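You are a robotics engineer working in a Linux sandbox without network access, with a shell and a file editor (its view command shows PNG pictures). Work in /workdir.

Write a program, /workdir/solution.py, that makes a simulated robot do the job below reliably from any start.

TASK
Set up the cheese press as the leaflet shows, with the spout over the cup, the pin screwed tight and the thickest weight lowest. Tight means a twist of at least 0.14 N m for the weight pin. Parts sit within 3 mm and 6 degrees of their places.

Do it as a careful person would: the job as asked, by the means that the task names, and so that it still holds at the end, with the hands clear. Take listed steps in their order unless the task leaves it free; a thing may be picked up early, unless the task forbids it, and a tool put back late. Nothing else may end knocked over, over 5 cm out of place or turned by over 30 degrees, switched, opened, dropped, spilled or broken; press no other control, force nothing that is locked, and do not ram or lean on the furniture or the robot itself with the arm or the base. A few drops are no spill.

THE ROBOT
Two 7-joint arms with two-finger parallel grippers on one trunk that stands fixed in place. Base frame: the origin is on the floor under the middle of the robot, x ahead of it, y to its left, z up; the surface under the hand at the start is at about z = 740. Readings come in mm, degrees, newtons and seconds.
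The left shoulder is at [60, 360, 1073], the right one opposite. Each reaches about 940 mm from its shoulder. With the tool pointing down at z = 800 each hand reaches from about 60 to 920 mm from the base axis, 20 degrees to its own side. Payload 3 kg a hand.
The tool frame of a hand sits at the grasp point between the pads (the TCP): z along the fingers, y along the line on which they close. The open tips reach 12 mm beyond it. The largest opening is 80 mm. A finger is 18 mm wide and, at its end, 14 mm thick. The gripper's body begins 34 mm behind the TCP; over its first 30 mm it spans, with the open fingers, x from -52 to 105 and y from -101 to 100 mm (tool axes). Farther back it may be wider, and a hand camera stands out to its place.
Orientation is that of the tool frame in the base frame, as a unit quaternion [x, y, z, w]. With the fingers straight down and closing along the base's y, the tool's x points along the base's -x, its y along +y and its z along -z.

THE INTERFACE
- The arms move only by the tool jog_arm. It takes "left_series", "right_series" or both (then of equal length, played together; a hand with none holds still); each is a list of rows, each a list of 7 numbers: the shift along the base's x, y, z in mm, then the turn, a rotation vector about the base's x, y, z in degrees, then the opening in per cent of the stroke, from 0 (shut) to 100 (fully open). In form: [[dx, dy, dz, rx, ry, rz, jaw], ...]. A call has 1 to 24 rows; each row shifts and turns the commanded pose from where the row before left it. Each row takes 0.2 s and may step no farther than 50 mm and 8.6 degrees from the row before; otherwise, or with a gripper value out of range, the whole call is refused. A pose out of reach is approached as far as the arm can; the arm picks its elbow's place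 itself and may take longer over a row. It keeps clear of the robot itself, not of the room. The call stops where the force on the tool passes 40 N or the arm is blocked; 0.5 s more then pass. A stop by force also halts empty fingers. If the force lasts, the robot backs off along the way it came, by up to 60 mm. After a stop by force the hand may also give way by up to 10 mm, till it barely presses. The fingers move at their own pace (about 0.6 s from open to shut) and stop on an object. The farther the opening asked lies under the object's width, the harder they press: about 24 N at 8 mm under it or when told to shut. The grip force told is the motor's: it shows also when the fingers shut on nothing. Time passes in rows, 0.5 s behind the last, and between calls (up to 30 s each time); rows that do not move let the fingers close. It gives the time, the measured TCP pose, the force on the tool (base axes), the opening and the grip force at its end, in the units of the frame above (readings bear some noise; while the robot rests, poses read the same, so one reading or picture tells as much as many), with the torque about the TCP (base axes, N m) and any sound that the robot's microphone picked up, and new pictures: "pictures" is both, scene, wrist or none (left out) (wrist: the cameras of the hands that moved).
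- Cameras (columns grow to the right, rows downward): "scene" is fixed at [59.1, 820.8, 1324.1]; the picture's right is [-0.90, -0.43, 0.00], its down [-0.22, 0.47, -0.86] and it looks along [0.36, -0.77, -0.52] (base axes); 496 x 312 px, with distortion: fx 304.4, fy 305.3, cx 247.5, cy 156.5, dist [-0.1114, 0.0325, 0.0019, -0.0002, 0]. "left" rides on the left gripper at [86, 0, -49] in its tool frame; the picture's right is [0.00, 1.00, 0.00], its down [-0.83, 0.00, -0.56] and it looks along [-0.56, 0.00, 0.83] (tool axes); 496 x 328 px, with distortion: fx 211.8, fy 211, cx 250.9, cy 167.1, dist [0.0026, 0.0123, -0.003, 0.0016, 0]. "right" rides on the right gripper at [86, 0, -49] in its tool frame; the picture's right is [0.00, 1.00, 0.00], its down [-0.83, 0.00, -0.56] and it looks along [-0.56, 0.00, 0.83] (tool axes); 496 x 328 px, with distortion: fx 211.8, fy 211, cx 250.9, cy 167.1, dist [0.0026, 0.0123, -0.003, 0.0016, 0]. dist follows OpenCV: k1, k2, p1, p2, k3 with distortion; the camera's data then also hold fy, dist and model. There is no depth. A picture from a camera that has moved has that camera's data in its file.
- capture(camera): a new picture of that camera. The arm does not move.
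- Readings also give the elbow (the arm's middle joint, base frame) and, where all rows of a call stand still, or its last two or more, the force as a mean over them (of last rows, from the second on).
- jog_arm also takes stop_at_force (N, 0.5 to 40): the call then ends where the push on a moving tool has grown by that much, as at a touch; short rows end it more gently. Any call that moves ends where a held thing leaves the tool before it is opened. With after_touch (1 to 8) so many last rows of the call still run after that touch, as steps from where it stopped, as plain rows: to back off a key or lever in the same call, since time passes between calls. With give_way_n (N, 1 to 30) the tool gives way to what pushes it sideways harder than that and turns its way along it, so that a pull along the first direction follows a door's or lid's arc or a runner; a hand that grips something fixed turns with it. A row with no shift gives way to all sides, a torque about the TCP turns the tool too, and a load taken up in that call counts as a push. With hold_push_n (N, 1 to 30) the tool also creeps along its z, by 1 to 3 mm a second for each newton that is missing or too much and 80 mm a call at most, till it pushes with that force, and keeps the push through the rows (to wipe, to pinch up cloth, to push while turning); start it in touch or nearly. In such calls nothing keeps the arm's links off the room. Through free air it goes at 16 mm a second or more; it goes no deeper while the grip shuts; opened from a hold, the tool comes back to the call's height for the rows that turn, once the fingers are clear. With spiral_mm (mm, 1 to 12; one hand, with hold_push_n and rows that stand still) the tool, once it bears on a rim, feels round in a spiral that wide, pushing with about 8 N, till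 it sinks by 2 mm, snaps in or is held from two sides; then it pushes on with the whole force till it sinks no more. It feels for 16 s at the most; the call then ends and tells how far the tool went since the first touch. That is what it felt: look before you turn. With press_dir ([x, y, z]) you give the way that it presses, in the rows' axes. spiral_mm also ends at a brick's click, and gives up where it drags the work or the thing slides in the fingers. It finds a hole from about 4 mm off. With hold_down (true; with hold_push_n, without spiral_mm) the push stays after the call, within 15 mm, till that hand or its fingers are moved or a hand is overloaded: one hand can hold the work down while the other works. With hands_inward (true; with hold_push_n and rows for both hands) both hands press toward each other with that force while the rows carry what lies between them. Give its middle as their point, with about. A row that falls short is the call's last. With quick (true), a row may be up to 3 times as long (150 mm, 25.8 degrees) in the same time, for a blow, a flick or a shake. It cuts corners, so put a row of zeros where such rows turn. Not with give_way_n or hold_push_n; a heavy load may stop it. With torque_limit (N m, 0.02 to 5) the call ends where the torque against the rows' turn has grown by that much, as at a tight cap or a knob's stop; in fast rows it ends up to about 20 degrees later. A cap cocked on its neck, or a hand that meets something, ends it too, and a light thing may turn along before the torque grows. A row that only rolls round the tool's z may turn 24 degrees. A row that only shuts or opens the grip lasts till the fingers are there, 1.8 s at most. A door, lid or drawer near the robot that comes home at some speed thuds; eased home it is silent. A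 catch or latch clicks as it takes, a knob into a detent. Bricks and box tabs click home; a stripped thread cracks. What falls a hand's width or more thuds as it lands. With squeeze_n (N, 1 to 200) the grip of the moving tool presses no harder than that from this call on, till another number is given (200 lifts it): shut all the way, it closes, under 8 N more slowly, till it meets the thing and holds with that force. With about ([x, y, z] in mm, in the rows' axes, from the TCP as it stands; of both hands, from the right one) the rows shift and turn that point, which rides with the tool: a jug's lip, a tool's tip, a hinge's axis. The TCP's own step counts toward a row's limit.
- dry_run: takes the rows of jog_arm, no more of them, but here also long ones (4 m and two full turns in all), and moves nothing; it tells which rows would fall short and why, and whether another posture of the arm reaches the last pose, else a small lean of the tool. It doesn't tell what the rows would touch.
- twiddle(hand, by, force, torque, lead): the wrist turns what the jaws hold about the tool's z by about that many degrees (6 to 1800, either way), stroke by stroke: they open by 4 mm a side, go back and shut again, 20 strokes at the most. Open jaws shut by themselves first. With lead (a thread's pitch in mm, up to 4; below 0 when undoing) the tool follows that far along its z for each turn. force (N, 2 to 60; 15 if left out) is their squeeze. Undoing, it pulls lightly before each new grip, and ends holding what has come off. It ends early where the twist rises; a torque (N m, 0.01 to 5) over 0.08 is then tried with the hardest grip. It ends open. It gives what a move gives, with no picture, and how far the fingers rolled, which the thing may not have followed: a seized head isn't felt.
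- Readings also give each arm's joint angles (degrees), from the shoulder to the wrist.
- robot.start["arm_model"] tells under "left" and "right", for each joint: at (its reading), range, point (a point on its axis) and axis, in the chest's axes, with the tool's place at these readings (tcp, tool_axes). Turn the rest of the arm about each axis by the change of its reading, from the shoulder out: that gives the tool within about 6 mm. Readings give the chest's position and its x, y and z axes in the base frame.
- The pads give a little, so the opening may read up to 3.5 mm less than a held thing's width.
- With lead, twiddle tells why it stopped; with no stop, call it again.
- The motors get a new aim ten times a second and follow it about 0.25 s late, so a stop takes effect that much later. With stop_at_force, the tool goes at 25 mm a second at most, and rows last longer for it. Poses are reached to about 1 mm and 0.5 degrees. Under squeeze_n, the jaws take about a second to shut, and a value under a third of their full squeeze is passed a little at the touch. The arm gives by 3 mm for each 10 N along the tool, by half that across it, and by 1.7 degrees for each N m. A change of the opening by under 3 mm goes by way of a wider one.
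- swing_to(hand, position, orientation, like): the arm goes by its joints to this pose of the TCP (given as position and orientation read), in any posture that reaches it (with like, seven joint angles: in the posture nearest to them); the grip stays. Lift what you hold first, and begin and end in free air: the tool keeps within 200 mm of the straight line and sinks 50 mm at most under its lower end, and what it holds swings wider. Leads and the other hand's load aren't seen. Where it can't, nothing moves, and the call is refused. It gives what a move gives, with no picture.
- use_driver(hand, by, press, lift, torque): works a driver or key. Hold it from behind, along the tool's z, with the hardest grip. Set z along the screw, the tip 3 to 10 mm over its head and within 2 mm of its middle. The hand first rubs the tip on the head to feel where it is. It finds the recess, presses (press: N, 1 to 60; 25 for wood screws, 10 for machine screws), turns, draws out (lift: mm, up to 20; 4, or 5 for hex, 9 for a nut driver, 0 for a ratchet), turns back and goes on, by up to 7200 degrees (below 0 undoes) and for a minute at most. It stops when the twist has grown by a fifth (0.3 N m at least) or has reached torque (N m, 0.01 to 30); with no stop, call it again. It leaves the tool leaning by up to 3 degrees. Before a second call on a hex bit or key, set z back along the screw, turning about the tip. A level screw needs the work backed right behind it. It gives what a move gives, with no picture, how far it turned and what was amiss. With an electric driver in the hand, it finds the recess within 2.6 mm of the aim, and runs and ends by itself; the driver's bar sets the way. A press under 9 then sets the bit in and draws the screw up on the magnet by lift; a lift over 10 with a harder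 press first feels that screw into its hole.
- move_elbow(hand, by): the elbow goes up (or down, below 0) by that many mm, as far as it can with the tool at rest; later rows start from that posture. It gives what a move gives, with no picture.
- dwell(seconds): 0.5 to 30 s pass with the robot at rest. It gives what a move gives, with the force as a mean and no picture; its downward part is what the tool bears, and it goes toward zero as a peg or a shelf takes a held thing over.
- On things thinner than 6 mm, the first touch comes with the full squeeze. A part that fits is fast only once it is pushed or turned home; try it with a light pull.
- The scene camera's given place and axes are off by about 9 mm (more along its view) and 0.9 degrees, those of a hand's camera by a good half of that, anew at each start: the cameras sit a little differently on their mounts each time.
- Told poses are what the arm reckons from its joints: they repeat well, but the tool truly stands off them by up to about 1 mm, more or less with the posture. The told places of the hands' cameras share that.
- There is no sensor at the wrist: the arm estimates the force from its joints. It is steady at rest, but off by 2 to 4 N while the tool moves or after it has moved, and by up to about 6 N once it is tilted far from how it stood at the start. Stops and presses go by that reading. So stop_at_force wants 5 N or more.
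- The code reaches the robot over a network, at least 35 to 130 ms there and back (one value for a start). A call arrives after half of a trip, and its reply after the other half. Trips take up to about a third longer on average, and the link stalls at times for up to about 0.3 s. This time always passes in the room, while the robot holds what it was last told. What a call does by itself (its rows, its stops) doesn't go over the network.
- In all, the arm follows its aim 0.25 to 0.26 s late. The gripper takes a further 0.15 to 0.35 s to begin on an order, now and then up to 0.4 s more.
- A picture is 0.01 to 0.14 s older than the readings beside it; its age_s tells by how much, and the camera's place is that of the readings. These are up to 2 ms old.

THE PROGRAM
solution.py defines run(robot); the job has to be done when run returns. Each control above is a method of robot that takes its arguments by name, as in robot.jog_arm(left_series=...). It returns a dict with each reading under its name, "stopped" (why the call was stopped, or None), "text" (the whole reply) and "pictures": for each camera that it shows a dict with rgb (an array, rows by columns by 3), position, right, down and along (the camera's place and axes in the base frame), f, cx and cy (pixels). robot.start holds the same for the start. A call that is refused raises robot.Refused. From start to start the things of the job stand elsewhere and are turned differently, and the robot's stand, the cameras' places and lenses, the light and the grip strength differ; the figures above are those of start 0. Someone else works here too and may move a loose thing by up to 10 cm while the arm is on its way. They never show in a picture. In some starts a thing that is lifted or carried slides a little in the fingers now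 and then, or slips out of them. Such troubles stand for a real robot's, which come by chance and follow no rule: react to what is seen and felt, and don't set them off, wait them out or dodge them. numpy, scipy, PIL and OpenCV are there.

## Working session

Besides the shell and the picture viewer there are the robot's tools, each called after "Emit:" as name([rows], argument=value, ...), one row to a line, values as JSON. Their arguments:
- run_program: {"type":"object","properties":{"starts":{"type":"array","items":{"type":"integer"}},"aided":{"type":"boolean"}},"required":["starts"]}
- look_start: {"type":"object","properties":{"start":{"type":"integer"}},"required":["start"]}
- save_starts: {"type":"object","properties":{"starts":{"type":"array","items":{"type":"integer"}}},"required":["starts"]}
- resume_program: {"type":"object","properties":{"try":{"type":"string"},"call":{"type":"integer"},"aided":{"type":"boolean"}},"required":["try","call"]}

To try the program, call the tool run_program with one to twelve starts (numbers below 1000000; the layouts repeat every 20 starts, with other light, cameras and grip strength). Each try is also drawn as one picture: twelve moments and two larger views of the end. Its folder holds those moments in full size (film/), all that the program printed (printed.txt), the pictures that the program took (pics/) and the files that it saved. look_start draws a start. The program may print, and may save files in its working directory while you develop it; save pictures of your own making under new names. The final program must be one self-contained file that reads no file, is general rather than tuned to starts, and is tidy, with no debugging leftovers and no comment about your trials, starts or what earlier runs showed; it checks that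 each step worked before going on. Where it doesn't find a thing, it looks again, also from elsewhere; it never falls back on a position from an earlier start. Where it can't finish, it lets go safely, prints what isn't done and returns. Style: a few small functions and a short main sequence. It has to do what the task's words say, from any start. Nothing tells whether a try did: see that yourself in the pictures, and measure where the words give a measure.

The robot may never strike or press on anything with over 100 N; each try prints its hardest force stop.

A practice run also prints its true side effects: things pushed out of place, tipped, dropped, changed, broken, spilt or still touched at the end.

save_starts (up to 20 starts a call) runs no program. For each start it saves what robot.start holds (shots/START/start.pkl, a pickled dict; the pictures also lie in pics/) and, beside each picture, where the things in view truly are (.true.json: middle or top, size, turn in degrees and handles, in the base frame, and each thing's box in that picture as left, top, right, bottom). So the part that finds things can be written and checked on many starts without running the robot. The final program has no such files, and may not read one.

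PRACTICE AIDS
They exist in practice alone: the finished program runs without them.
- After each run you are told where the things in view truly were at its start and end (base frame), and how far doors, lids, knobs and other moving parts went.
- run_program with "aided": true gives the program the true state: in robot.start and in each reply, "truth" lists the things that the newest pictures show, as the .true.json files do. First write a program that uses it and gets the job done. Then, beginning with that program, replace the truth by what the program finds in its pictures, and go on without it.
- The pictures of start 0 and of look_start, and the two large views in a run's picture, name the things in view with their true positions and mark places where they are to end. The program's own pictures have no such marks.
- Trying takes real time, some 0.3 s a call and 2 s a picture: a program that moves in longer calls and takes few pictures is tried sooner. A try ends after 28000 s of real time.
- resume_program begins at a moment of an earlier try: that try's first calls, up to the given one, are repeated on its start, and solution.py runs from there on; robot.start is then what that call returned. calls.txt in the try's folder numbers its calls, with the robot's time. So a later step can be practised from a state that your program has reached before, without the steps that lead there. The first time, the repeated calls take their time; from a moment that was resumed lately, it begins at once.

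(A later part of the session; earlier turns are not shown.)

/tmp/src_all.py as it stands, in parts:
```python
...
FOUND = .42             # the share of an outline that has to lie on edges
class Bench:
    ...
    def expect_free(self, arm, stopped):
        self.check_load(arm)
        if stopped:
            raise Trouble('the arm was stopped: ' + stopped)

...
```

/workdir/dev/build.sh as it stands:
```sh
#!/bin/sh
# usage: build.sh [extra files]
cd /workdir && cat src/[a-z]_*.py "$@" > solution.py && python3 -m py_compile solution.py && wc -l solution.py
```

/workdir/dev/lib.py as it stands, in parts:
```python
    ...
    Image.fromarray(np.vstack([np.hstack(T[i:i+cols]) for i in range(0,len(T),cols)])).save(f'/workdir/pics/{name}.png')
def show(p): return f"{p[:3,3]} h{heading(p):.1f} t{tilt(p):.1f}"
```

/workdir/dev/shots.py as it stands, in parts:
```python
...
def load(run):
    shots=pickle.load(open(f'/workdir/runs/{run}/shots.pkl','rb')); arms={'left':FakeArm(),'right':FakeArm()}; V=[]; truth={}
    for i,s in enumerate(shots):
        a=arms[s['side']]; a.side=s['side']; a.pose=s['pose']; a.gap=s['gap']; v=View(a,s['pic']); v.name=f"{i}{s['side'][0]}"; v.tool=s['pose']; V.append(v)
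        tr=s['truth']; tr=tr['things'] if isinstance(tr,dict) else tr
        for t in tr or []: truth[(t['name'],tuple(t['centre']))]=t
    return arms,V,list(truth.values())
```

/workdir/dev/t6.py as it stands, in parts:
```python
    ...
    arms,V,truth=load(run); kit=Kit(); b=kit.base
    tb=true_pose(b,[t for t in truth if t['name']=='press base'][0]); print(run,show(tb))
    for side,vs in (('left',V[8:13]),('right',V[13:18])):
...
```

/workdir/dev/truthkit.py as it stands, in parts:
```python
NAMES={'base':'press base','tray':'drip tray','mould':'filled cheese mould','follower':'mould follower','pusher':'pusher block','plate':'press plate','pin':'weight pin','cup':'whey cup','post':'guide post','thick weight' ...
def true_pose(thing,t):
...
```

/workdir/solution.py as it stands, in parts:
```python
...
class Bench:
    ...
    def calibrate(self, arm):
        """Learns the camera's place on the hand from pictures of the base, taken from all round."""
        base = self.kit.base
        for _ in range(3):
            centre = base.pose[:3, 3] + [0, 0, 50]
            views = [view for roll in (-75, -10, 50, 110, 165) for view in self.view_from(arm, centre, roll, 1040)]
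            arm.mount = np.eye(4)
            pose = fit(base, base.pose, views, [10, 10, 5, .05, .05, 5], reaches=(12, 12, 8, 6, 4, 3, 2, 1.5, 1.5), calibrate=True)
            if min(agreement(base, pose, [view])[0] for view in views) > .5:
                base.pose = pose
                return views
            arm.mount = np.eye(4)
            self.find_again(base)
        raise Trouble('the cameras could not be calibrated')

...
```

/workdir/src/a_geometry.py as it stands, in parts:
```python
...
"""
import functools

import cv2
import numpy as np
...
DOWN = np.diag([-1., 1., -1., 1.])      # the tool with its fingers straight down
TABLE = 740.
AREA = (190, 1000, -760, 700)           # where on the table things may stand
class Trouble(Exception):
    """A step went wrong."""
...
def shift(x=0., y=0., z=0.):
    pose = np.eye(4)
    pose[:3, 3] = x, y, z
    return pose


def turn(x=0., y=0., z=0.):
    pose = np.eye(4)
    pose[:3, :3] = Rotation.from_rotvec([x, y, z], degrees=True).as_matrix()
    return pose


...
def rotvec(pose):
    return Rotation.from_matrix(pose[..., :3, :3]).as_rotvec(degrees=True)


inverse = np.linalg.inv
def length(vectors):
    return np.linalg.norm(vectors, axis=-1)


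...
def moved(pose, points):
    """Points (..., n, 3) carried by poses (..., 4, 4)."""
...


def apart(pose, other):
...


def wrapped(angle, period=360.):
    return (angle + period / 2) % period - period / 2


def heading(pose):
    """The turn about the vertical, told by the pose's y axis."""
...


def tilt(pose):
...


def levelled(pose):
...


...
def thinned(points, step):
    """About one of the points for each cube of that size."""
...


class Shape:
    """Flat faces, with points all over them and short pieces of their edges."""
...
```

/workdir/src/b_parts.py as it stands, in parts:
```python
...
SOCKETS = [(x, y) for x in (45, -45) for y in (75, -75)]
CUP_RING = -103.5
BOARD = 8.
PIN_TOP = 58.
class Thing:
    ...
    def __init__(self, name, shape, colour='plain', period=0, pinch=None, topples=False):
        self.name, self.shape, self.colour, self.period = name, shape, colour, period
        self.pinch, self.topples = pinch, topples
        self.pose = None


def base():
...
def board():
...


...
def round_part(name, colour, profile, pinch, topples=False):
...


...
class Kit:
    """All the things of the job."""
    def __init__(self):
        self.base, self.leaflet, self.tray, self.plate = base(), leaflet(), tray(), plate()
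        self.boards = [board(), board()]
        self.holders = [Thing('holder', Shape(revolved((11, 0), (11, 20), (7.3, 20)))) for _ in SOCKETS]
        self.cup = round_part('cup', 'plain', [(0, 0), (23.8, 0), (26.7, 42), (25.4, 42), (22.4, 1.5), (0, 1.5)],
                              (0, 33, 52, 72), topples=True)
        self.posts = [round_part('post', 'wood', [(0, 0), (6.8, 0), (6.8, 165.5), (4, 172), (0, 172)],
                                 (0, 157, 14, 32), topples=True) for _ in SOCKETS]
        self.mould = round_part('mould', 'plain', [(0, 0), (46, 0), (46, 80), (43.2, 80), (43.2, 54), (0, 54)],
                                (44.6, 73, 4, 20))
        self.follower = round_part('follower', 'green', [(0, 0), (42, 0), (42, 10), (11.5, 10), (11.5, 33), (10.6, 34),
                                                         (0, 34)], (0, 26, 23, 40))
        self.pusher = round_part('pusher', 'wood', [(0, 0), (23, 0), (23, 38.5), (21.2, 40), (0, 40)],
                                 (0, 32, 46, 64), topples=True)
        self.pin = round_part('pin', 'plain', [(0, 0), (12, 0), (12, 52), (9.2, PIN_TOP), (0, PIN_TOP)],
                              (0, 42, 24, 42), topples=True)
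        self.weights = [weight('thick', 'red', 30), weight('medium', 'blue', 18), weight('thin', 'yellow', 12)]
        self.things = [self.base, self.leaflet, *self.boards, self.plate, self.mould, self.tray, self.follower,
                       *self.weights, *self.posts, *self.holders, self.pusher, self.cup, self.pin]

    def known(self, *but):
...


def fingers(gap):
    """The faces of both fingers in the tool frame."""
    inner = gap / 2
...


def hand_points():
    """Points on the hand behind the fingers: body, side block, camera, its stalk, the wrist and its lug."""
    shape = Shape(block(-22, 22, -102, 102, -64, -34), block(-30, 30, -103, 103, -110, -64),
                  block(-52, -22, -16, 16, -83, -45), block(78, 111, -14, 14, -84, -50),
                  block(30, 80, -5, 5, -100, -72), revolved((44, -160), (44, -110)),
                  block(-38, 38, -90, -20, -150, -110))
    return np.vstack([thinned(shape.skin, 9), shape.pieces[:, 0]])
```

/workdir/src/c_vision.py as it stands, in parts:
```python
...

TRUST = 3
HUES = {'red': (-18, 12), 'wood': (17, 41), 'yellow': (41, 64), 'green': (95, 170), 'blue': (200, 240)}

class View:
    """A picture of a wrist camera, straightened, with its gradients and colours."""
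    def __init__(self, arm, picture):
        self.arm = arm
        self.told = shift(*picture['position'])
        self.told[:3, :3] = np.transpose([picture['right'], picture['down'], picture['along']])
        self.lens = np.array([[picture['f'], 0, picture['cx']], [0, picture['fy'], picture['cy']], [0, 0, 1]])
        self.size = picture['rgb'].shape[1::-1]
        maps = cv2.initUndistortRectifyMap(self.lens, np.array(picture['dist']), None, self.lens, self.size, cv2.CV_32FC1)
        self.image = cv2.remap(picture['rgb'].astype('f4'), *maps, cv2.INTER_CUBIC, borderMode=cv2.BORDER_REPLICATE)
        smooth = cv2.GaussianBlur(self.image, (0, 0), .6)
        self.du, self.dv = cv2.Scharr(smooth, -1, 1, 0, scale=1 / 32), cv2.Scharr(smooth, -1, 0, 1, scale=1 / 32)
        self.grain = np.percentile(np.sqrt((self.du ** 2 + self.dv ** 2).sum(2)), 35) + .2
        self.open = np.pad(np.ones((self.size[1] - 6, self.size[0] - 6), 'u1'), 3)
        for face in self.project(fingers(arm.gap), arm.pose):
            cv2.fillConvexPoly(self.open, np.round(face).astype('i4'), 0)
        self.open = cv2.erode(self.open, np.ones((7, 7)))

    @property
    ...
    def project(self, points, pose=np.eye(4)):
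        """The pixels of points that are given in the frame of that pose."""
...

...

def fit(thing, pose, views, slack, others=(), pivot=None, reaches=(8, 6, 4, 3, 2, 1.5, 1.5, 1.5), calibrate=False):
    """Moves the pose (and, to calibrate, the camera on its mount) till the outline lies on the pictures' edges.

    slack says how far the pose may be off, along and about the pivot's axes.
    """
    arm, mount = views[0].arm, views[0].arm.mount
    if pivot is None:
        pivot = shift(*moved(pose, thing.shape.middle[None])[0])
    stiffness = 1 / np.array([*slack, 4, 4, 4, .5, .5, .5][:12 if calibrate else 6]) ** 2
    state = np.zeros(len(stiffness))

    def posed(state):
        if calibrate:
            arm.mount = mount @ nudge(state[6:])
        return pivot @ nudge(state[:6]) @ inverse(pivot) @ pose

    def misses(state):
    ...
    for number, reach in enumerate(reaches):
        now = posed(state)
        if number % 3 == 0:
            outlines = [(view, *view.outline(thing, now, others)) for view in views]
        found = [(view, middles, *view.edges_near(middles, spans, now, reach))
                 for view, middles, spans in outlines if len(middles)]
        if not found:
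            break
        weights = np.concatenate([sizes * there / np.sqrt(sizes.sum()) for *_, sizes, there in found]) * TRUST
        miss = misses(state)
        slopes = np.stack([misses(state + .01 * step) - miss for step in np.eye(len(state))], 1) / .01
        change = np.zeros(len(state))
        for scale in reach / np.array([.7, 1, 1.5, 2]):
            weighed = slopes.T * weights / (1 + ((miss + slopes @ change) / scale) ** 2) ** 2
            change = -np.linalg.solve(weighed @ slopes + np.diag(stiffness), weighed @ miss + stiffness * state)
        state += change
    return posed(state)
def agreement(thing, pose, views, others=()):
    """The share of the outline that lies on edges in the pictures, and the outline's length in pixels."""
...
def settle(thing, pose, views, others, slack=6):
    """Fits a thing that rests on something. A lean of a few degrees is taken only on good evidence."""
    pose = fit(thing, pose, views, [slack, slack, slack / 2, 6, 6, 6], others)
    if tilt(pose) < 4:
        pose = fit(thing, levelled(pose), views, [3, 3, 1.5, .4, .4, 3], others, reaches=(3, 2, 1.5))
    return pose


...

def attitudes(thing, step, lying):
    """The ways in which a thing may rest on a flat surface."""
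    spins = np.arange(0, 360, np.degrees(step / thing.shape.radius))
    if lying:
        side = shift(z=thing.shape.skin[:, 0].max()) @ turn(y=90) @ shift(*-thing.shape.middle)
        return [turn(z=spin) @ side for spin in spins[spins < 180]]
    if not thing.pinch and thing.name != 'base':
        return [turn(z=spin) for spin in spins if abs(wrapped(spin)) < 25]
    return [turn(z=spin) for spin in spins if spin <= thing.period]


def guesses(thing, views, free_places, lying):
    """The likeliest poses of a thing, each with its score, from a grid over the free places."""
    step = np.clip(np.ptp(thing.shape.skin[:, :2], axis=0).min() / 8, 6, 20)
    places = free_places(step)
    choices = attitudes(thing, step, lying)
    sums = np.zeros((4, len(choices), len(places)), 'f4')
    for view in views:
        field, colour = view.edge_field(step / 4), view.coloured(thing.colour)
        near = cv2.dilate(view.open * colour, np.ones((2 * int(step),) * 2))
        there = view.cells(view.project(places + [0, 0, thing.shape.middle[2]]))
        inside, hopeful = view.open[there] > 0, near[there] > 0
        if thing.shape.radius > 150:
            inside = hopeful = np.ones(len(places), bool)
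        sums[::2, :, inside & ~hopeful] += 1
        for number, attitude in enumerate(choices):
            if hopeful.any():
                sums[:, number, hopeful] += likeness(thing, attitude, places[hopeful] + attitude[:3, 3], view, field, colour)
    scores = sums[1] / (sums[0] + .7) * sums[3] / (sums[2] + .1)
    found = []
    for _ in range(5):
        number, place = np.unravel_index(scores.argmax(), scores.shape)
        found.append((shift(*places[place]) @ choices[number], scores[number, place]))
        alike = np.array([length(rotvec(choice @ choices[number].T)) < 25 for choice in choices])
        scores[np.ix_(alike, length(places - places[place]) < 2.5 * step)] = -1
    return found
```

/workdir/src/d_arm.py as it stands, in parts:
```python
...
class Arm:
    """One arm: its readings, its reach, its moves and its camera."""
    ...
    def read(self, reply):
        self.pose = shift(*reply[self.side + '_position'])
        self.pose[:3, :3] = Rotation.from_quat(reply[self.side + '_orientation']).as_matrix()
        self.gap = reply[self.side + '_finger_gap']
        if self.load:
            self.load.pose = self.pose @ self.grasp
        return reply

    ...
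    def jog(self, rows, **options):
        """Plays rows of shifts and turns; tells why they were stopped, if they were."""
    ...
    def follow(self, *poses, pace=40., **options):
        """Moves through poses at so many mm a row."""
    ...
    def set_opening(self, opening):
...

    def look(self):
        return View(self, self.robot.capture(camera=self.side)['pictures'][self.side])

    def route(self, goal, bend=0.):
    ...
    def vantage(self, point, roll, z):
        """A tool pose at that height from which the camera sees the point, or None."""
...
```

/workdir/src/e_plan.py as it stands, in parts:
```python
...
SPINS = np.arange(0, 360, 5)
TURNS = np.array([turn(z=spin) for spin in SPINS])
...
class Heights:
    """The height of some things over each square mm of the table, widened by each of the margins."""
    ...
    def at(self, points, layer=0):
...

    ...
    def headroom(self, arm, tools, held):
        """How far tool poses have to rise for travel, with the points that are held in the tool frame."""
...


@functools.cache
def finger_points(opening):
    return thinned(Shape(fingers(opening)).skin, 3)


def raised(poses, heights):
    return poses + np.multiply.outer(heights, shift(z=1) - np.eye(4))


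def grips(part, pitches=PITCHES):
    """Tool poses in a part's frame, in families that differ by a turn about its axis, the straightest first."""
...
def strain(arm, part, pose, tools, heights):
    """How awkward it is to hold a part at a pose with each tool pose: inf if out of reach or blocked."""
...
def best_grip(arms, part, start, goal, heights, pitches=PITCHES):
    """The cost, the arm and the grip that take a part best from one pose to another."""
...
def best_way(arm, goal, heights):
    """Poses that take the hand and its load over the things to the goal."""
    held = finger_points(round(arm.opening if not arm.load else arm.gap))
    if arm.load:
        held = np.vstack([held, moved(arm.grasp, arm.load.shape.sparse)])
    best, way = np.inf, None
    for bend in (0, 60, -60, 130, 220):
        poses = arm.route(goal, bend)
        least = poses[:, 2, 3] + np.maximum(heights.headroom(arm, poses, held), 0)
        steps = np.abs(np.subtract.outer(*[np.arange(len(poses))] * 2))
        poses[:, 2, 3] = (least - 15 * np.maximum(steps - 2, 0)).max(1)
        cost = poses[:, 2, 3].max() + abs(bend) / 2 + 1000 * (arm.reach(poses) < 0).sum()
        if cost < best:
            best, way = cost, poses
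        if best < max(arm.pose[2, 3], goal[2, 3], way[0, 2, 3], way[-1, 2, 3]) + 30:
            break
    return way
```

```bash
cd /workdir; python3 - <<'EOF'
import re
def sub(f,a,b,n=1):
    s=open(f).read(); assert s.count(a)>=1,(f,a); open(f,'w').write(s.replace(a,b) if n==0 else s.replace(a,b,n))
sub('src/a_geometry.py','import functools\n','import functools\nimport typing\n')
f='src/b_parts.py'
sub(f,"        self.pose = None\n","        self.pose = None\n        self.sure = False       # whether it is known to be at that pose\n")
sub(f,"""        self.pin = round_part('pin', 'plain', [(0, 0), (12, 0), (12, 52), (9.2, PIN_TOP), (0, PIN_TOP)],""",
      """        self.pin = round_part('pin', 'plain', [(0, 0), (12, 0), (12, 52), (9.2, PIN_TOP), (0, PIN_TOP)],""")
f='src/c_vision.py'
sub(f,"TRUST = 3\n","FOUND = .45             # the share of an outline that has to lie on edges\n")
sub(f,"        self.arm = arm\n","        self.arm, self.tool, self.gap = arm, arm.pose, arm.gap\n")
sub(f,"""        self.open = np.pad(np.ones((self.size[1] - 6, self.size[0] - 6), 'u1'), 3)
        for face in self.project(fingers(arm.gap), arm.pose):
            cv2.fillConvexPoly(self.open, np.round(face).astype('i4'), 0)
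        self.open = cv2.erode(self.open, np.ones((7, 7)))
""","""        self.mask_fingers()

    def mask_fingers(self):
        self.open = np.pad(np.ones((self.size[1] - 12, self.size[0] - 12), 'u1'), 6)
        self.mask(fingers(self.gap), self.tool)

    def mask(self, faces, pose):
        \"\"\"Takes what these faces cover out of the picture's open part.\"\"\"
        free = np.ones_like(self.open)
        for face in self.project(faces, pose):
            cv2.fillConvexPoly(free, np.round(face).astype('i4'), 0)
        self.open &= cv2.erode(free, np.ones((7, 7)))
""")
sub(f,"np.array([*slack, 4, 4, 4, .5, .5, .5]","np.array([*slack, 5, 5, 8, .5, .5, .5]")
sub(f,"        pivot = shift(*moved(pose, thing.shape.middle[None])[0])\n","        pivot = pose @ shift(*thing.shape.middle)\n")
sub(f,"for *_, sizes, there in found]) * TRUST","for *_, sizes, there in found]) * (10 if calibrate else 3)")
sub(f,"""    pose = fit(thing, pose, views, [slack, slack, slack / 2, 6, 6, 6], others)
    if tilt(pose) < 4:
        pose = fit(thing, levelled(pose), views, [3, 3, 1.5, .4, .4, 3], others, reaches=(3, 2, 1.5))
    return pose
""","""    spin = 6 if thing.period else .01
    if thing.name in ('board', 'leaflet'):
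        return fit(thing, pose, views, [slack, slack, .1, .01, .01, spin], others)
    pose = fit(thing, pose, views, [slack, slack, slack / 2, 6, 6, spin], others)
    if tilt(pose) < min(4, 170 / thing.shape.radius):
        pose = fit(thing, levelled(pose), views, [3, 3, 1.5, .2, .2, spin], others, reaches=(3, 2, 1.5))
    return pose


def refit_grasp(part, tool, view):
    \"\"\"The pose of a part that may have slid or swung in the fingers.\"\"\"
    slack = 3, 1.5, 4, 1.5, 6, 3 if part.period or part.pinch[0] else .01
    best, found = FOUND, part.pose
    for slide, swing in (0, 0), (7, 0), (0, 10), (0, -10), (14, 0), (7, 20), (7, -20):
        pose = fit(part, shift(z=-slide) @ tool @ turn(y=swing) @ inverse(tool) @ part.pose, [view], slack, pivot=tool)
        share = agreement(part, pose, [view])[0]
        if share > best:
            best, found = share + .05, pose
        if share > .75:
            break
    return found
""")
sub(f,"length(places - places[place]) < 2.5 * step)]","length(places - places[place]) < 25)]")
f='src/d_arm.py'
sub(f,"""        return View(self, self.robot.capture(camera=self.side)['pictures'][self.side])
""","""        \"\"\"Takes a picture, and measures in it how the load sits in the fingers.\"\"\"
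        view = View(self, self.robot.capture(camera=self.side)['pictures'][self.side])
        if self.load:
            self.load.pose = refit_grasp(self.load, self.pose, view)
            self.grasp = inverse(self.pose) @ self.load.pose
            view.mask(self.load.shape.faces, self.load.pose)
        return view
""")
EOF
cat > src/f_bench.py <<'EOF'
# ---------------------------------------------------------------- moving and looking at the table

SURVEY = [(330, 470, 0), (340, 170, 25), (720, 170, 0), (760, 480, -30)]       # x, y to the arm's side, roll
HIGH = 1070.            # the hand passes over everything here


class Bench:
    """The robot with what it knows of the table."""

    def __init__(self, robot):
        self.robot, self.kit = robot, Kit()
        self.arms = [Arm(robot, 'right'), Arm(robot, 'left')]
        self.press = [self.kit.base]        # the parts that are in place

    def heights(self, *but):
        return Heights(self.kit.known(*but))

    def holder(self):
        """The arm that holds something, if one does."""
        return next((arm for arm in self.arms if arm.load), None)

    def others(self, thing):
        """The things on the table that may hide this one."""
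        return self.kit.known(thing, *[arm.load for arm in self.arms])

    # -- moving

    def travel(self, arm, goal):
        """Takes the hand to the goal, or as near over it as is roomy; the other hand makes way first."""
        for other in self.arms:
            if other is not arm and other.sign * other.pose[1, 3] < 480:
                self.park(other)
        self.go(arm, goal)

    def park(self, arm):
        self.go(arm, shift(400, 540 * arm.sign, 1130) @ DOWN)

    def go(self, arm, goal):
        way = best_way(arm, goal, self.heights(arm.load))
        if apart(arm.pose, way[0]) > 3:
            arm.expect_free(arm.follow(way[0], pace=20))
        arm.expect_free(arm.follow(*way[1:]))
        if apart(arm.pose, way[-1]) > 8 or angle_between(arm.pose, way[-1]) > 4:
            raise Trouble('the arm fell short of its goal')

    def approach(self, arm, thing, aim, hover):
        """Comes down to so far over aim(), refitting the thing on the way; tells whether the aim has held."""
        planned, views = aim(), []
        self.travel(arm, raised(planned, hover + 45))
        while True:
            views = views[-1:] + [arm.look()]
            if not self.confirm(thing, views):
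                self.find_again(thing, views[-1:])
                return False
            if len(views) == 1 and not self.undisturbed(views, thing):
                return False
            if apart(aim(), planned) > 8 or angle_between(aim(), planned) > 6:
                return False
            above = (arm.pose - aim())[2, 3] - hover
            if above < 10:
                return True
            arm.creep(raised(aim(), hover if above < 80 else hover + 45))

    def view_from(self, arm, point, roll, z=HIGH):
        """A picture of the point in a list, which is empty if the hand can't get there."""
        tool = arm.vantage(np.array(point, float), roll, z)
        if tool is None:
            return []
        self.travel(arm, tool)
        return [arm.look()]

    def views_of(self, pose, rolls=(-40, 30, 100)):
        """Pictures of a place from several sides, by the nearest free hand."""
        arm = max((arm for arm in self.arms if not arm.load), key=lambda arm: arm.sign * pose[1, 3])
        arm.opening = 80.
        return [view for roll in rolls for view in self.view_from(arm, (*pose[:2, 3], TABLE + 30), roll)]

    def overview(self, twist=0):
        return [view for arm in self.arms[::-1] if not arm.load for x, y, roll in SURVEY
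                for view in self.view_from(arm, (x, arm.sign * y, TABLE), roll + twist)]

    # -- finding

    def put(self, thing, pose):
        """Notes where a thing is; the base takes along what is built on it."""
        if thing is self.kit.base:
            for part in self.press[1:]:
                part.pose = pose @ inverse(thing.pose) @ part.pose
        thing.pose, thing.sure = pose, True

    def confirm(self, thing, views):
        """Refits a thing; tells whether the newest picture allows for it being about where it was."""
        if thing in self.kit.boards:
            return True
        others = self.others(thing)
        if thing in self.press:
            pose = fit(thing, thing.pose, views, [4, 4, 1.5, .2, .2, 2 if thing.period else .01], others)
        else:
            pose = settle(thing, thing.pose, views, others)
        share, size = agreement(thing, pose, views[-1:], others)
        if size > 120 and share < FOUND:
            return False
        if agreement(thing, pose, views, others)[1] > 120:
            self.put(thing, pose)
        return True

    def undisturbed(self, views, but):
        """Tells whether the loose things in view have stayed; notes the new places of those that haven't."""
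        stayed = True
        for thing in self.others(but):
            if thing.pinch and thing not in self.press:
                before, others = thing.pose, self.others(thing)
                share, size = agreement(thing, before, views, others)
                if size > 150 and share < .3 and self.search(thing, views, near=True):
                    stayed &= apart(before, thing.pose) < 10
        return stayed

    def free_places(self, thing, near, step):
        """Points where a thing may rest: anywhere near its last place, or else on the open table and the boards."""
        places = np.stack(np.meshgrid(np.arange(*AREA[:2], step), np.arange(*AREA[2:], step), TABLE), -1).reshape(-1, 3)
        boards = [board for board in self.kit.boards if board.pose is not None]
        if near:
            places = places[length((places - thing.pose[:3, 3])[:, :2]) < 240]
            under = boards if thing is self.kit.base else self.others(thing)
        elif thing.name == 'board':
            return places[np.all([length(places - board.pose[:3, 3]) > 280 for board in boards] + [places[:, 0] > 0], 0)]
        else:
            places, under = places[self.heights(thing, *boards).at(places, 3) <= TABLE], boards
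        places[:, 2] = Heights(under).at(places)
        return places

    def search(self, thing, views, near=False, likely=()):
        """Looks for a thing in pictures, at the likely poses too; tells whether it was found."""
        others = [other for other in self.others(thing) if thing is not self.kit.base or other not in self.press]
        places = functools.partial(self.free_places, thing, near)
        scored = [guess for lying in (False, True)[:1 + thing.topples] for guess in guesses(thing, views, places, lying)]
        poses = [pose for pose, score in scored if score >= .6 * max(score for _, score in scored)]
        poses += [end_for_end(thing, pose) for pose in poses if tilt(pose) > 45]
        best, found = FOUND, None
        for pose in [*likely, *poses]:
            pose = settle(thing, pose, views, others, 12)
            share = agreement(thing, pose, views, others)[0]
            if share > best and all(apart(pose, other.pose) > 10 for other in others if other.name == thing.name):
                best, found = share, pose
        thing.sure = found is not None
        if thing.sure:
            self.put(thing, found)
        return thing.sure

    def find_again(self, thing, views=(), likely=()):
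        """Looks for a thing in the pictures at hand, then round its last place, then all over the table."""
        if thing.pose is not None:
            likely = [thing.pose, *likely]
            if views and thing not in self.press[1:] and self.search(thing, views, True, likely):
                return
            if self.search(thing, self.views_of(thing.pose), True, likely):
                return
        if not self.search(thing, self.overview(twist=45)):
            raise Trouble(f'the {thing.name} was not found')

    def calibrate(self, arm):
        """Learns the camera's place on the hand from pictures of the base, taken from all round."""
        base = self.kit.base
        for _ in range(3):
            centre = base.pose[:3, 3] + [0, 0, 50]
            views = [view for roll in (-75, 5, 85, 165) for view in self.view_from(arm, centre, roll, 1040)]
            start = shift(*base.pose[:2, 3], TABLE) @ turn(z=heading(base.pose))
            pose = fit(base, start, views, [10, 10, 1, .05, .05, 5], reaches=(12, 12, 8, 6, 4, 3, 2, 1.5, 1.5), calibrate=True)
            if len(views) > 2 and min(agreement(base, pose, [view])[0] for view in views) > .55:
                self.put(base, pose)
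                return views
            arm.mount = np.eye(4)
            self.find_again(base)
        raise Trouble('the cameras could not be calibrated')

    def survey(self):
        """Calibrates the cameras and finds the things; what is missed is looked for again in its turn."""
        kit = self.kit
        for arm in self.arms:
            arm.follow(raised(arm.pose, max(0, HIGH - arm.pose[2, 3])))
        views = self.overview()
        if not self.search(kit.base, views):
            self.find_again(kit.base)
        views += [view for arm in self.arms for view in self.calibrate(arm)][::2]
        for view in views:
            view.mask_fingers()
        self.search_rest(views)
        if not all(thing.sure for thing in kit.things if thing not in kit.holders):
            self.search_rest(views + self.overview(twist=45))

    def search_rest(self, views):
        kit = self.kit
        for thing in kit.things:
            if not thing.sure and thing not in kit.holders and self.search(thing, views):
                if thing in kit.posts and tilt(thing.pose) < 10:
                    kit.holders[kit.posts.index(thing)].pose = levelled(thing.pose)


EOF
cat > src/g_job.py <<'EOF'
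# ---------------------------------------------------------------- the job

TWIST = .3              # N m to which the pin is screwed
AWKWARD = 14            # a grip that costs more is worth changing on the way


class Step(typing.NamedTuple):
    """A part, the thing that it is set by, and its seat there."""
    part: Thing
    support: Thing
    seat: np.ndarray
    entry: float = 0        # how far over its seat it begins to enter
    slide: float = 0        # how far over its seat the hand has to let it go

    def goal(self):
        return self.support.pose @ self.seat @ shift(z=self.slide)

    def met(self):
        off = inverse(self.support.pose @ self.seat) @ self.part.pose
        spin = wrapped(heading(off), self.part.period or 1)
        return length(off[:2, 3]) < 2.6 and -10 < off[2, 3] < 4 and tilt(off) < 4.5 and abs(spin) < 4.5


def leaflet_steps(kit):
    thick, medium, thin = kit.weights
    return [Step(kit.cup, kit.base, shift(CUP_RING, 0, 3.5), 4),
            *[Step(post, kit.base, shift(x, y, 28), 22) for post, (x, y) in zip(kit.posts, SOCKETS)],
            Step(kit.tray, kit.base, shift(z=50), 4),
            Step(kit.mould, kit.tray, shift(z=3.5), 10),
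            Step(kit.follower, kit.mould, shift(z=55), 25),
            Step(kit.pusher, kit.follower, shift(z=10), 24),
            Step(kit.plate, kit.base, shift(z=159), 41),
            Step(kit.pin, kit.plate, shift(z=40), 6),
            Step(thick, kit.plate, shift(z=14), 77, slide=16),
            Step(medium, kit.plate, shift(z=44), 47),
            Step(thin, kit.plate, shift(z=62), 29)]


def spare_steps(bench, part):
    """Steps that set a part down where there is room for it, those near the press first."""
    kit, heights = bench.kit, bench.heights(part)
    if part in kit.posts:
        steps = [Step(part, holder, shift(), 20) for holder in kit.holders if holder.pose is not None
                 and heights.at(holder.pose[:3, 3]) < holder.pose[2, 3] + 30]
    else:
        steps = [Step(part, board, shift(x, y, BOARD) @ turn(z=spin)) for board in kit.boards if board.sure
                 for x in (-90, 0, 90) for y in (-90, 0, 90) for spin in range(0, part.period or 1, 90)]
        steps = [step for step in steps if heights.rise(moved(step.goal(), part.shape.sparse))[-2] < 1]
    return sorted(steps, key=lambda step: apart(step.goal(), kit.base.pose))


def plan(bench, step):
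    """The step to take now, with its arm and grip: the step itself, or a stop on the way to change the grip."""
    part, heights = step.part, bench.heights(step.part)
    cost, arm, grip = best_grip(bench.arms, part, part.pose, step.goal(), heights)
    for stop in spare_steps(bench, part) if cost > AWKWARD else ():
        if best_grip(bench.arms, part, stop.goal(), step.goal(), heights)[0] < AWKWARD - 4:
            first = best_grip(bench.arms, part, part.pose, stop.goal(), heights)
            if first[0] < cost - 4:
                return stop, *first[1:]
    if arm is None:
        raise Trouble(f'the {part.name} is out of reach')
    return step, arm, grip


def pick(bench, step):
    """Takes up a step's part; gives the step for which it is held."""
    part = step.part
    for _ in range(4):
        now, arm, grip = plan(bench, step)
        if part is bench.kit.plate and now is step:       # in the hand it will hide the press
            bench.confirm(step.support, bench.view_from(arm, step.goal()[:3, 3] - [0, 0, 100], 30))
        arm.opening = part.pinch[3]
        if bench.approach(arm, part, lambda: part.pose @ grip, 35):
            arm.creep(part.pose @ grip)
            arm.take(part)
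            return now
    raise Trouble(f'the {part.name} does not stay where it is seen')


def best_spin(bench, arm, step):
    """The turn about its own axis in which the held part is set down best, or None."""
    part = step.part
    spins = TURNS[SPINS % (part.period or 5) == 0]
    costs = strain(arm, part, step.goal(), step.goal() @ spins @ inverse(arm.grasp), bench.heights(part))
    return spins[costs.argmin()] if np.isfinite(costs).any() else None


def place(bench, arm, step):
    """Sets the held part into its seat, lets go and measures where it stands."""
    def aim():
        return step.goal() @ spin @ inverse(arm.grasp)

    for _ in range(4):
        spin = best_spin(bench, arm, step)
        if spin is None:
            raise Trouble(f'the {step.part.name} cannot be set down from this grip')
        if bench.approach(arm, step.support, aim, step.entry - step.slide + 8):
            arm.insert(aim(), step.entry - step.slide)
            arm.let_go(step.slide)
            views = [arm.look()]
            step.part.sure = bench.confirm(step.part, views)
            bench.confirm(step.support, views)
            return
    raise Trouble(f'the seat of the {step.part.name} does not stay where it is seen')


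def grip_pin(bench):
    """Puts the open fingers round the pin on the plate, straight from above."""
    pin, plate = bench.kit.pin, bench.kit.plate
    seat = shift(z=(inverse(plate.pose) @ pin.pose)[2, 3])
    _, arm, grip = best_grip(bench.arms, pin, plate.pose @ seat, plate.pose @ seat, bench.heights(pin), pitches=[0])
    if arm is None:
        raise Trouble('the pin is out of reach')
    arm.opening = pin.pinch[3]
    if not bench.approach(arm, plate, lambda: plate.pose @ seat @ grip, 35):
        raise Trouble('the plate has moved')
    arm.creep(plate.pose @ seat @ grip)
    return arm


def tighten(bench):
    """Screws the pin home, and turns back the plate, which twists the posts as it takes up the torque."""
    pin, plate = bench.kit.pin, bench.kit.plate
    arm, straight = grip_pin(bench), plate.pose
    for _ in range(4):
        reply = arm.read(bench.robot.twiddle(hand=arm.side, by=1800, force=20, torque=TWIST, lead=1.25))
        if 'torque asked' in reply['text']:
            break
    else:
        raise Trouble('the pin does not get tight')
    arm.creep(raised(arm.pose, 45))
    views = [arm.look()]
    bench.confirm(plate, views)
    pin.pose = plate.pose @ shift(z=33)
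    if not bench.confirm(pin, views) or apart(pin.pose, plate.pose @ shift(z=33)) > 3.5:
        raise Trouble('the pin is not screwed home')
    pin.pose = plate.pose @ shift(z=33)


def carry_out(bench, step):
    """Brings a part to its seat from wherever it is."""
    part = step.part
    if not part.sure:
        bench.find_again(part, likely=[step.support.pose @ step.seat])
    while bench.holder() or not step.met():
        now = step if bench.holder() else pick(bench, step)
        place(bench, bench.holder(), now)
        if not part.sure or now is step and not step.met():
            raise Trouble(f'the {part.name} does not sit in its place')
    if part is bench.kit.pin:
        tighten(bench)
    bench.press.append(part)


def set_aside(bench):
    """Puts down whatever a hand still holds."""
    arm = bench.holder()
    if arm:
        step = next((step for step in spare_steps(bench, arm.load) if best_spin(bench, arm, step) is not None), None)
        if step is None:
            raise Trouble(f'there is no room for the {arm.load.name}')
        place(bench, arm, step)


def persist(bench, step):
    """Tries a step a few times, backing off after each trouble."""
    for tries_left in range(5, -1, -1):
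        try:
            if tries_left == 2:
                set_aside(bench)
            return carry_out(bench, step)
        except (Trouble, bench.robot.Refused) as trouble:
            print(f'{step.part.name}: {trouble}')
            for arm in bench.arms:
                arm.back_off(bench.heights(arm.load))
    raise Trouble(f'the {step.part.name} could not be put in place')


def run(robot):
    bench = Bench(robot)
    steps = leaflet_steps(bench.kit)
    try:
        bench.survey()
        for step in steps:
            persist(bench, step)
        print('The press is set up.')
    except (Trouble, robot.Refused) as trouble:
        print(f'Stopped: {trouble}. Not done:', ', '.join(step.part.name for step in steps if step.part not in bench.press))
    try:
        set_aside(bench)
        for arm in bench.arms:
            bench.park(arm)
    except (Trouble, robot.Refused) as trouble:
        print('The hands could not be cleared:', trouble)
EOF
python3 - <<'EOF'
def sub(f,a,b,n=1):
    s=open(f).read(); assert s.count(a)>=1,(f,a); open(f,'w').write(s.replace(a,b) if n==0 else s.replace(a,b,n))
sub('/workdir/src/a_geometry.py','def wrapped(','''def angle_between(pose, other):
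    return length(rotvec(pose @ inverse(other)))


def raised(poses, heights):
    return poses + np.multiply.outer(heights, shift(z=1) - np.eye(4))


def wrapped(''')
sub('/workdir/src/e_plan.py','''def raised(poses, heights):
    return poses + np.multiply.outer(heights, shift(z=1) - np.eye(4))


''','')
sub('/workdir/src/c_vision.py','def attitudes(','''def end_for_end(thing, pose):
    return pose @ turn(y=180) @ shift(z=-2 * thing.shape.middle[2])


def attitudes(''')
sub('/workdir/src/d_arm.py','''    def look(self):''','''    def expect_free(self, stopped):
        """Makes sure after a move that the load is still held and that nothing was in the way."""
        if self.load and self.gap < max(1.2, self.load.pinch[2] - 6):
            lost, self.load = self.load, None
            lost.sure = False
            raise Trouble('it slipped out of the fingers')
        if stopped:
            raise Trouble('the arm was stopped: ' + stopped)

    def creep(self, goal):
        """Lines up with the goal and goes straight up or down to it, feeling for anything in the way."""
        height = (self.pose - goal)[2, 3]
        for left in np.linspace(height, 0, int(abs(height) / 60) + 2)[int(height < 0):]:
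            if self.follow(raised(goal, left), pace=5, stop_at_force=7):
                self.expect_free(None)
                self.expect_free(self.follow(raised(goal, left), pace=5, stop_at_force=7))
        self.expect_free(None)

    def take(self, part):
        """Shuts the fingers on a part and lifts it a little."""
        self.set_opening(0)
        if not max(1.2, part.pinch[2] - 6) < self.gap < part.pinch[2] + 4:
            self.set_opening(part.pinch[3])
            part.sure = False
            raise Trouble('the fingers missed it')
        self.load, self.grasp = part, inverse(self.pose) @ part.pose
        self.expect_free(self.follow(raised(self.pose, 30), pace=6))

    def insert(self, goal, entry):
        """Lowers the load until the tool is at the goal; where it meets a rim, it feels for the way in."""
        self.creep(raised(goal, entry + 4))
        for number in range(3):
            if number == 2 and entry > 5:
                self.jog([np.zeros(6)] * 3, hold_push_n=8, spiral_mm=4, press_dir=[0, 0, -1])
                goal = raised(self.pose, (goal - self.pose)[2, 3])
            self.follow(raised(goal, -1.5), pace=3, stop_at_force=6)
            self.expect_free(None)
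            if (self.pose - goal)[2, 3] < 2.5:
                return
        raise Trouble('it does not go in')

    def let_go(self, slide):
        part, self.load = self.load, None
        part.pose = raised(part.pose, -slide)
        self.set_opening(part.pinch[3])
        self.creep(raised(self.pose, 70))

    def held_points(self):
        """Points on the fingers and the load, in the tool frame."""
        if not self.load:
            return finger_points(round(max(self.opening, self.gap)))
        return np.vstack([finger_points(round(self.gap)), moved(self.grasp, self.load.shape.sparse)])

    def back_off(self, heights):
        """Goes straight up till the hand is over the things round it."""
        rise = heights.headroom(self, self.pose[None], self.held_points())[0]
        if rise > 0:
            self.follow(raised(self.pose, rise), pace=8)

    def look(self):''')
sub('/workdir/src/e_plan.py','''    held = finger_points(round(arm.opening if not arm.load else arm.gap))
    if arm.load:
        held = np.vstack([held, moved(arm.grasp, arm.load.shape.sparse)])
    best, way = np.inf, None
''','''    best, way, held = np.inf, None, arm.held_points()
''')
s='''@functools.cache
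def finger_points(opening):
    return thinned(Shape(fingers(opening)).skin, 3)


'''
sub('/workdir/src/e_plan.py',s,'')
sub('/workdir/src/b_parts.py','def hand_points',s+'def hand_points')
EOF
cat > dev/hooks.py <<'EOF'


# ---------------------------------------------------------------- dev hooks
import pickle,time,os
np.set_printoptions(precision=1,suppress=True,linewidth=200)
NAMES={'base':'press base','tray':'drip tray','mould':'filled cheese mould','follower':'mould follower','pusher':'pusher block','plate':'press plate','pin':'weight pin','cup':'whey cup','post':'guide post','thick weight':'thick weight','medium weight':'medium weight','thin weight':'thin weight','board':'parts board','leaflet':'leaflet'}
class D: t0=time.time(); calls=0; truth=None; log=None; shots=[]; bench=None; simt=0; spent=0
def log(*a):
    if D.log is None: D.log=open('log.txt','w')
    print(f'[{D.calls} {D.simt:.0f}s {time.time()-D.t0:.0f}r]',*a,file=D.log,flush=True)
def show(p): return 'None' if p is None else f"{p[:3,3]} h{heading(p):.1f} t{tilt(p):.1f}"
def vs_truth(t):
    c=[x for x in D.truth or [] if x['name']==NAMES.get(t.name)]
    if not c or t.pose is None: return ''
    m=moved(t.pose,t.shape.middle[None])[0]; x=min(c,key=lambda x:length((m-x['centre'])[:2]))
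    return f"err={m-x['centre']} tilt {x['tilt']}"+(f" yaw {wrapped(heading(t.pose)-90-x['yaw'],t.period):.1f}" if t.period else '')
class Spy:
    def __init__(s,r): s._r=r; s.start=r.start; s.Refused=r.Refused
    def __getattr__(s,name):
        f=getattr(s._r,name)
        def g(**k):
            t=time.time(); r=f(**k); D.spent+=time.time()-t; D.calls+=1; D.simt=r.get('time',D.simt)
            if name=='capture':
                tr=r.get('truth'); D.truth=tr['things'] if isinstance(tr,dict) else tr; D.pic=r['pictures'][k['camera']]
            side=k.get('hand') or ('left' if 'left_series' in k else 'right')
            if name!='capture' and (r.get('stopped') or name!='jog_arm' or 'spiral_mm' in k or 'torque_limit' in k or 'sound' in r['text'].lower()):
                log('  ',name,{a:b for a,b in k.items() if 'series' not in a},'STOP',r.get('stopped'),r[side+'_position'],'F',r[side+'_force'],'T',r[side+'_torque'],'gap',r[side+'_finger_gap'],' | '.join(l for l in r['text'].split('\n') if not l.startswith(('left_','right_','time','chest')))[:400])
            D.last=r
            return r
        return g
def wrap(owner,name,after,before=None):
    f=owner[name] if isinstance(owner,dict) else getattr(owner,name)
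    def g(*a,**k):
        b=before(*a,**k) if before else None
        r=f(*a,**k); after(r,b,*a,**k); return r
    if isinstance(owner,dict): owner[name]=g
    else: setattr(owner,name,g)
def state(b): return dict(things=[(t.pose,t.sure) for t in b.kit.things],press=[b.kit.things.index(t) for t in b.press],mounts=[a.mount for a in b.arms],openings=[a.opening for a in b.arms])
def _look(v,g0,arm):
    b=D.bench; D.shots.append(dict(call=D.calls,side=arm.side,pose=arm.pose,gap=arm.gap,pic=D.pic,truth=D.truth,state=state(b),load=b.kit.things.index(arm.load) if arm.load else None,grasp0=g0))
    if arm.load:
        d=arm.grasp@inverse(g0); v.mask_fingers(); sh=agreement(arm.load,arm.load.pose,[v]); v.mask(arm.load.shape.faces,arm.load.pose)
        log(f'  #{len(D.shots)-1} inhand',arm.load.name,'d',d[:3,3],rotvec(d),'%.2f %d'%sh,vs_truth(arm.load))
wrap(Arm,'look',_look,lambda arm:arm.grasp)
wrap(Bench,'confirm',lambda r,p,b,t,vs:log(f'  #{len(D.shots)-1} confirm',t.name,r,show(t.pose),'d',(t.pose-p)[:3,3],'%.2f %d'%agreement(t,t.pose,vs[-1:],b.others(t)),vs_truth(t)),lambda b,t,vs:t.pose)
wrap(Bench,'search',lambda r,p,b,t,vs,*a,**k:log('  search',t.name,len(vs),r,show(t.pose),'%.2f %d'%agreement(t,t.pose,vs,b.others(t)) if r else '',vs_truth(t)))
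wrap(Bench,'calibrate',lambda r,p,b,arm:log('calibrated',arm.side,len(r),arm.mount[:3,3],rotvec(arm.mount).round(2).tolist(),show(b.kit.base.pose)))
wrap(Bench,'approach',lambda r,p,b,arm,t,aim,h:r or log('  approach again'))
wrap(Arm,'take',lambda r,p,arm,part:log('  took',part.name,arm.gap))
wrap(Arm,'insert',lambda r,p,arm,goal,e:log('  inserted off',(arm.pose-goal)[:3,3],'F',D.last[arm.side+'_force']))
wrap(globals(),'plan',lambda r,p,b,s:log(' plan',s.part.name,'direct' if r[0] is s else 'VIA '+show(r[0].goal()),r[1].side,'pitch %.0f'%tilt(r[2]@DOWN)))
def _placed(r,p,b,arm,s):
    off=inverse(s.support.pose@s.seat)@s.part.pose; log(' placed',s.part.name,show(off),s.met())
wrap(globals(),'place',_placed)
def _persist(b,s):
    log('STEP',s.part.name,f'(robot calls took {D.spent:.0f}r)'); pickle.dump(dict(state(b),start={k:v for k,v in b.robot.start.items() if k!='pictures'}),open(f'state_{D.calls}.pkl','wb'))
wrap(globals(),'persist',lambda *a:None,_persist)
_print=print
def print(*a,**k):
    _print(*a,**k)
    if 'file' not in k: log('PRINT',*a)
_init=Bench.__init__
def _bench(self,robot): D.bench=self; _init(self,robot)
Bench.__init__=_bench
_run=run
RESUME=None
def run(robot):
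    spy=Spy(robot)
    if RESUME:
        st=pickle.load(open(RESUME,'rb')); spy.start={**st['start'],**robot.start}; D.calls=int(RESUME.split('_')[-1][:-4])
        def survey(b):
            for t,(p,s) in zip(b.kit.things,st['things']): t.pose,t.sure=p,s
            b.press=[b.kit.things[i] for i in st['press']]
            for a,m,o in zip(b.arms,st['mounts'],st['openings']): a.mount,a.opening=m,o
        Bench.survey=survey
        P=persist
        globals()['persist']=lambda b,s:None if s.part in b.press else P(b,s)
    try: _run(spy)
    finally:
        log('END',f'(robot calls took {D.spent:.0f}r)'); pickle.dump(D.shots,open('shots.pkl','wb'))
EOF
sh dev/build.sh dev/hooks.py
```

```text
1297 solution.py
```

Emit:
run_program(starts=[18], aided=true)

```text
start 18: the program ran to its end; ended at 1060 s after 523 calls; force stops 0; side effects: none; picture: runs/013_start18/film.png
truly, at the start (base frame, mm): press base middle [600.0, -9.0, 767.0], turned -92.0 degrees; guide post middle [667.0, -202.0, 834.0], turned -90.0 degrees; guide post middle [667.0, -257.0, 834.0], turned -90.0 degrees; guide post middle [667.0, -312.0, 834.0], turned -90.0 degrees; guide post middle [667.0, -367.0, 834.0], turned -90.0 degrees; drip tray middle [470.0, 182.0, 758.0], turned -89.0 degrees; filled cheese mould middle [402.0, 330.0, 788.0], turned -38.0 degrees; mould follower middle [404.0, -196.0, 765.0], turned 119.0 degrees; pusher block middle [481.0, -549.0, 760.0], turned -35.0 degrees; press plate middle [636.0, 237.0, 780.0], turned -89.0 degrees; thick weight middle [405.0, -401.0, 763.0], turned -72.0 degrees; medium weight middle [532.0, -446.0, 757.0], turned -85.0 degrees; thin weight middle [424.0, -64.0, 746.0], turned 138.0 degrees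; whey cup middle [767.0, -472.0, 761.0], turned -47.0 degrees; weight pin middle [553.0, -375.0, 777.0], turned -9.0 degrees; parts board middle [546.0, 281.0, 748.0], turned -89.0 degrees
truly, at the end (base frame, mm): press base middle [600.0, -9.0, 767.0], turned -92.0 degrees; guide post middle [667.0, -202.0, 834.0], turned -90.0 degrees; guide post middle [593.0, 67.0, 854.0], turned -81.0 degrees; guide post middle [674.0, -88.0, 854.0], turned -81.0 degrees; guide post middle [584.0, -82.0, 854.0], turned -59.0 degrees; drip tray middle [615.0, -11.0, 800.0], turned -89.0 degrees; filled cheese mould middle [632.0, -10.0, 834.0], turned 162.0 degrees; pusher block middle [631.0, -10.0, 879.0], turned 38.0 degrees; press plate middle [633.0, -10.0, 922.0], turned -94.0 degrees; thick weight middle [633.0, -10.0, 928.0], turned -33.0 degrees; medium weight middle [633.0, -9.0, 952.0], turned -44.0 degrees; thin weight middle [633.0, -9.0, 967.0], turned 128.0 degrees; whey cup middle [530.0, -6.0, 765.0], turned -36.0 degrees; weight pin middle [633.0, -10.0, 962.0], turned 21.0 degrees
post: it does not go in
post: it does not go in
pusher: the pusher does not sit in its place
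thick weight: it slipped out of the fingers
The press is set up.
```

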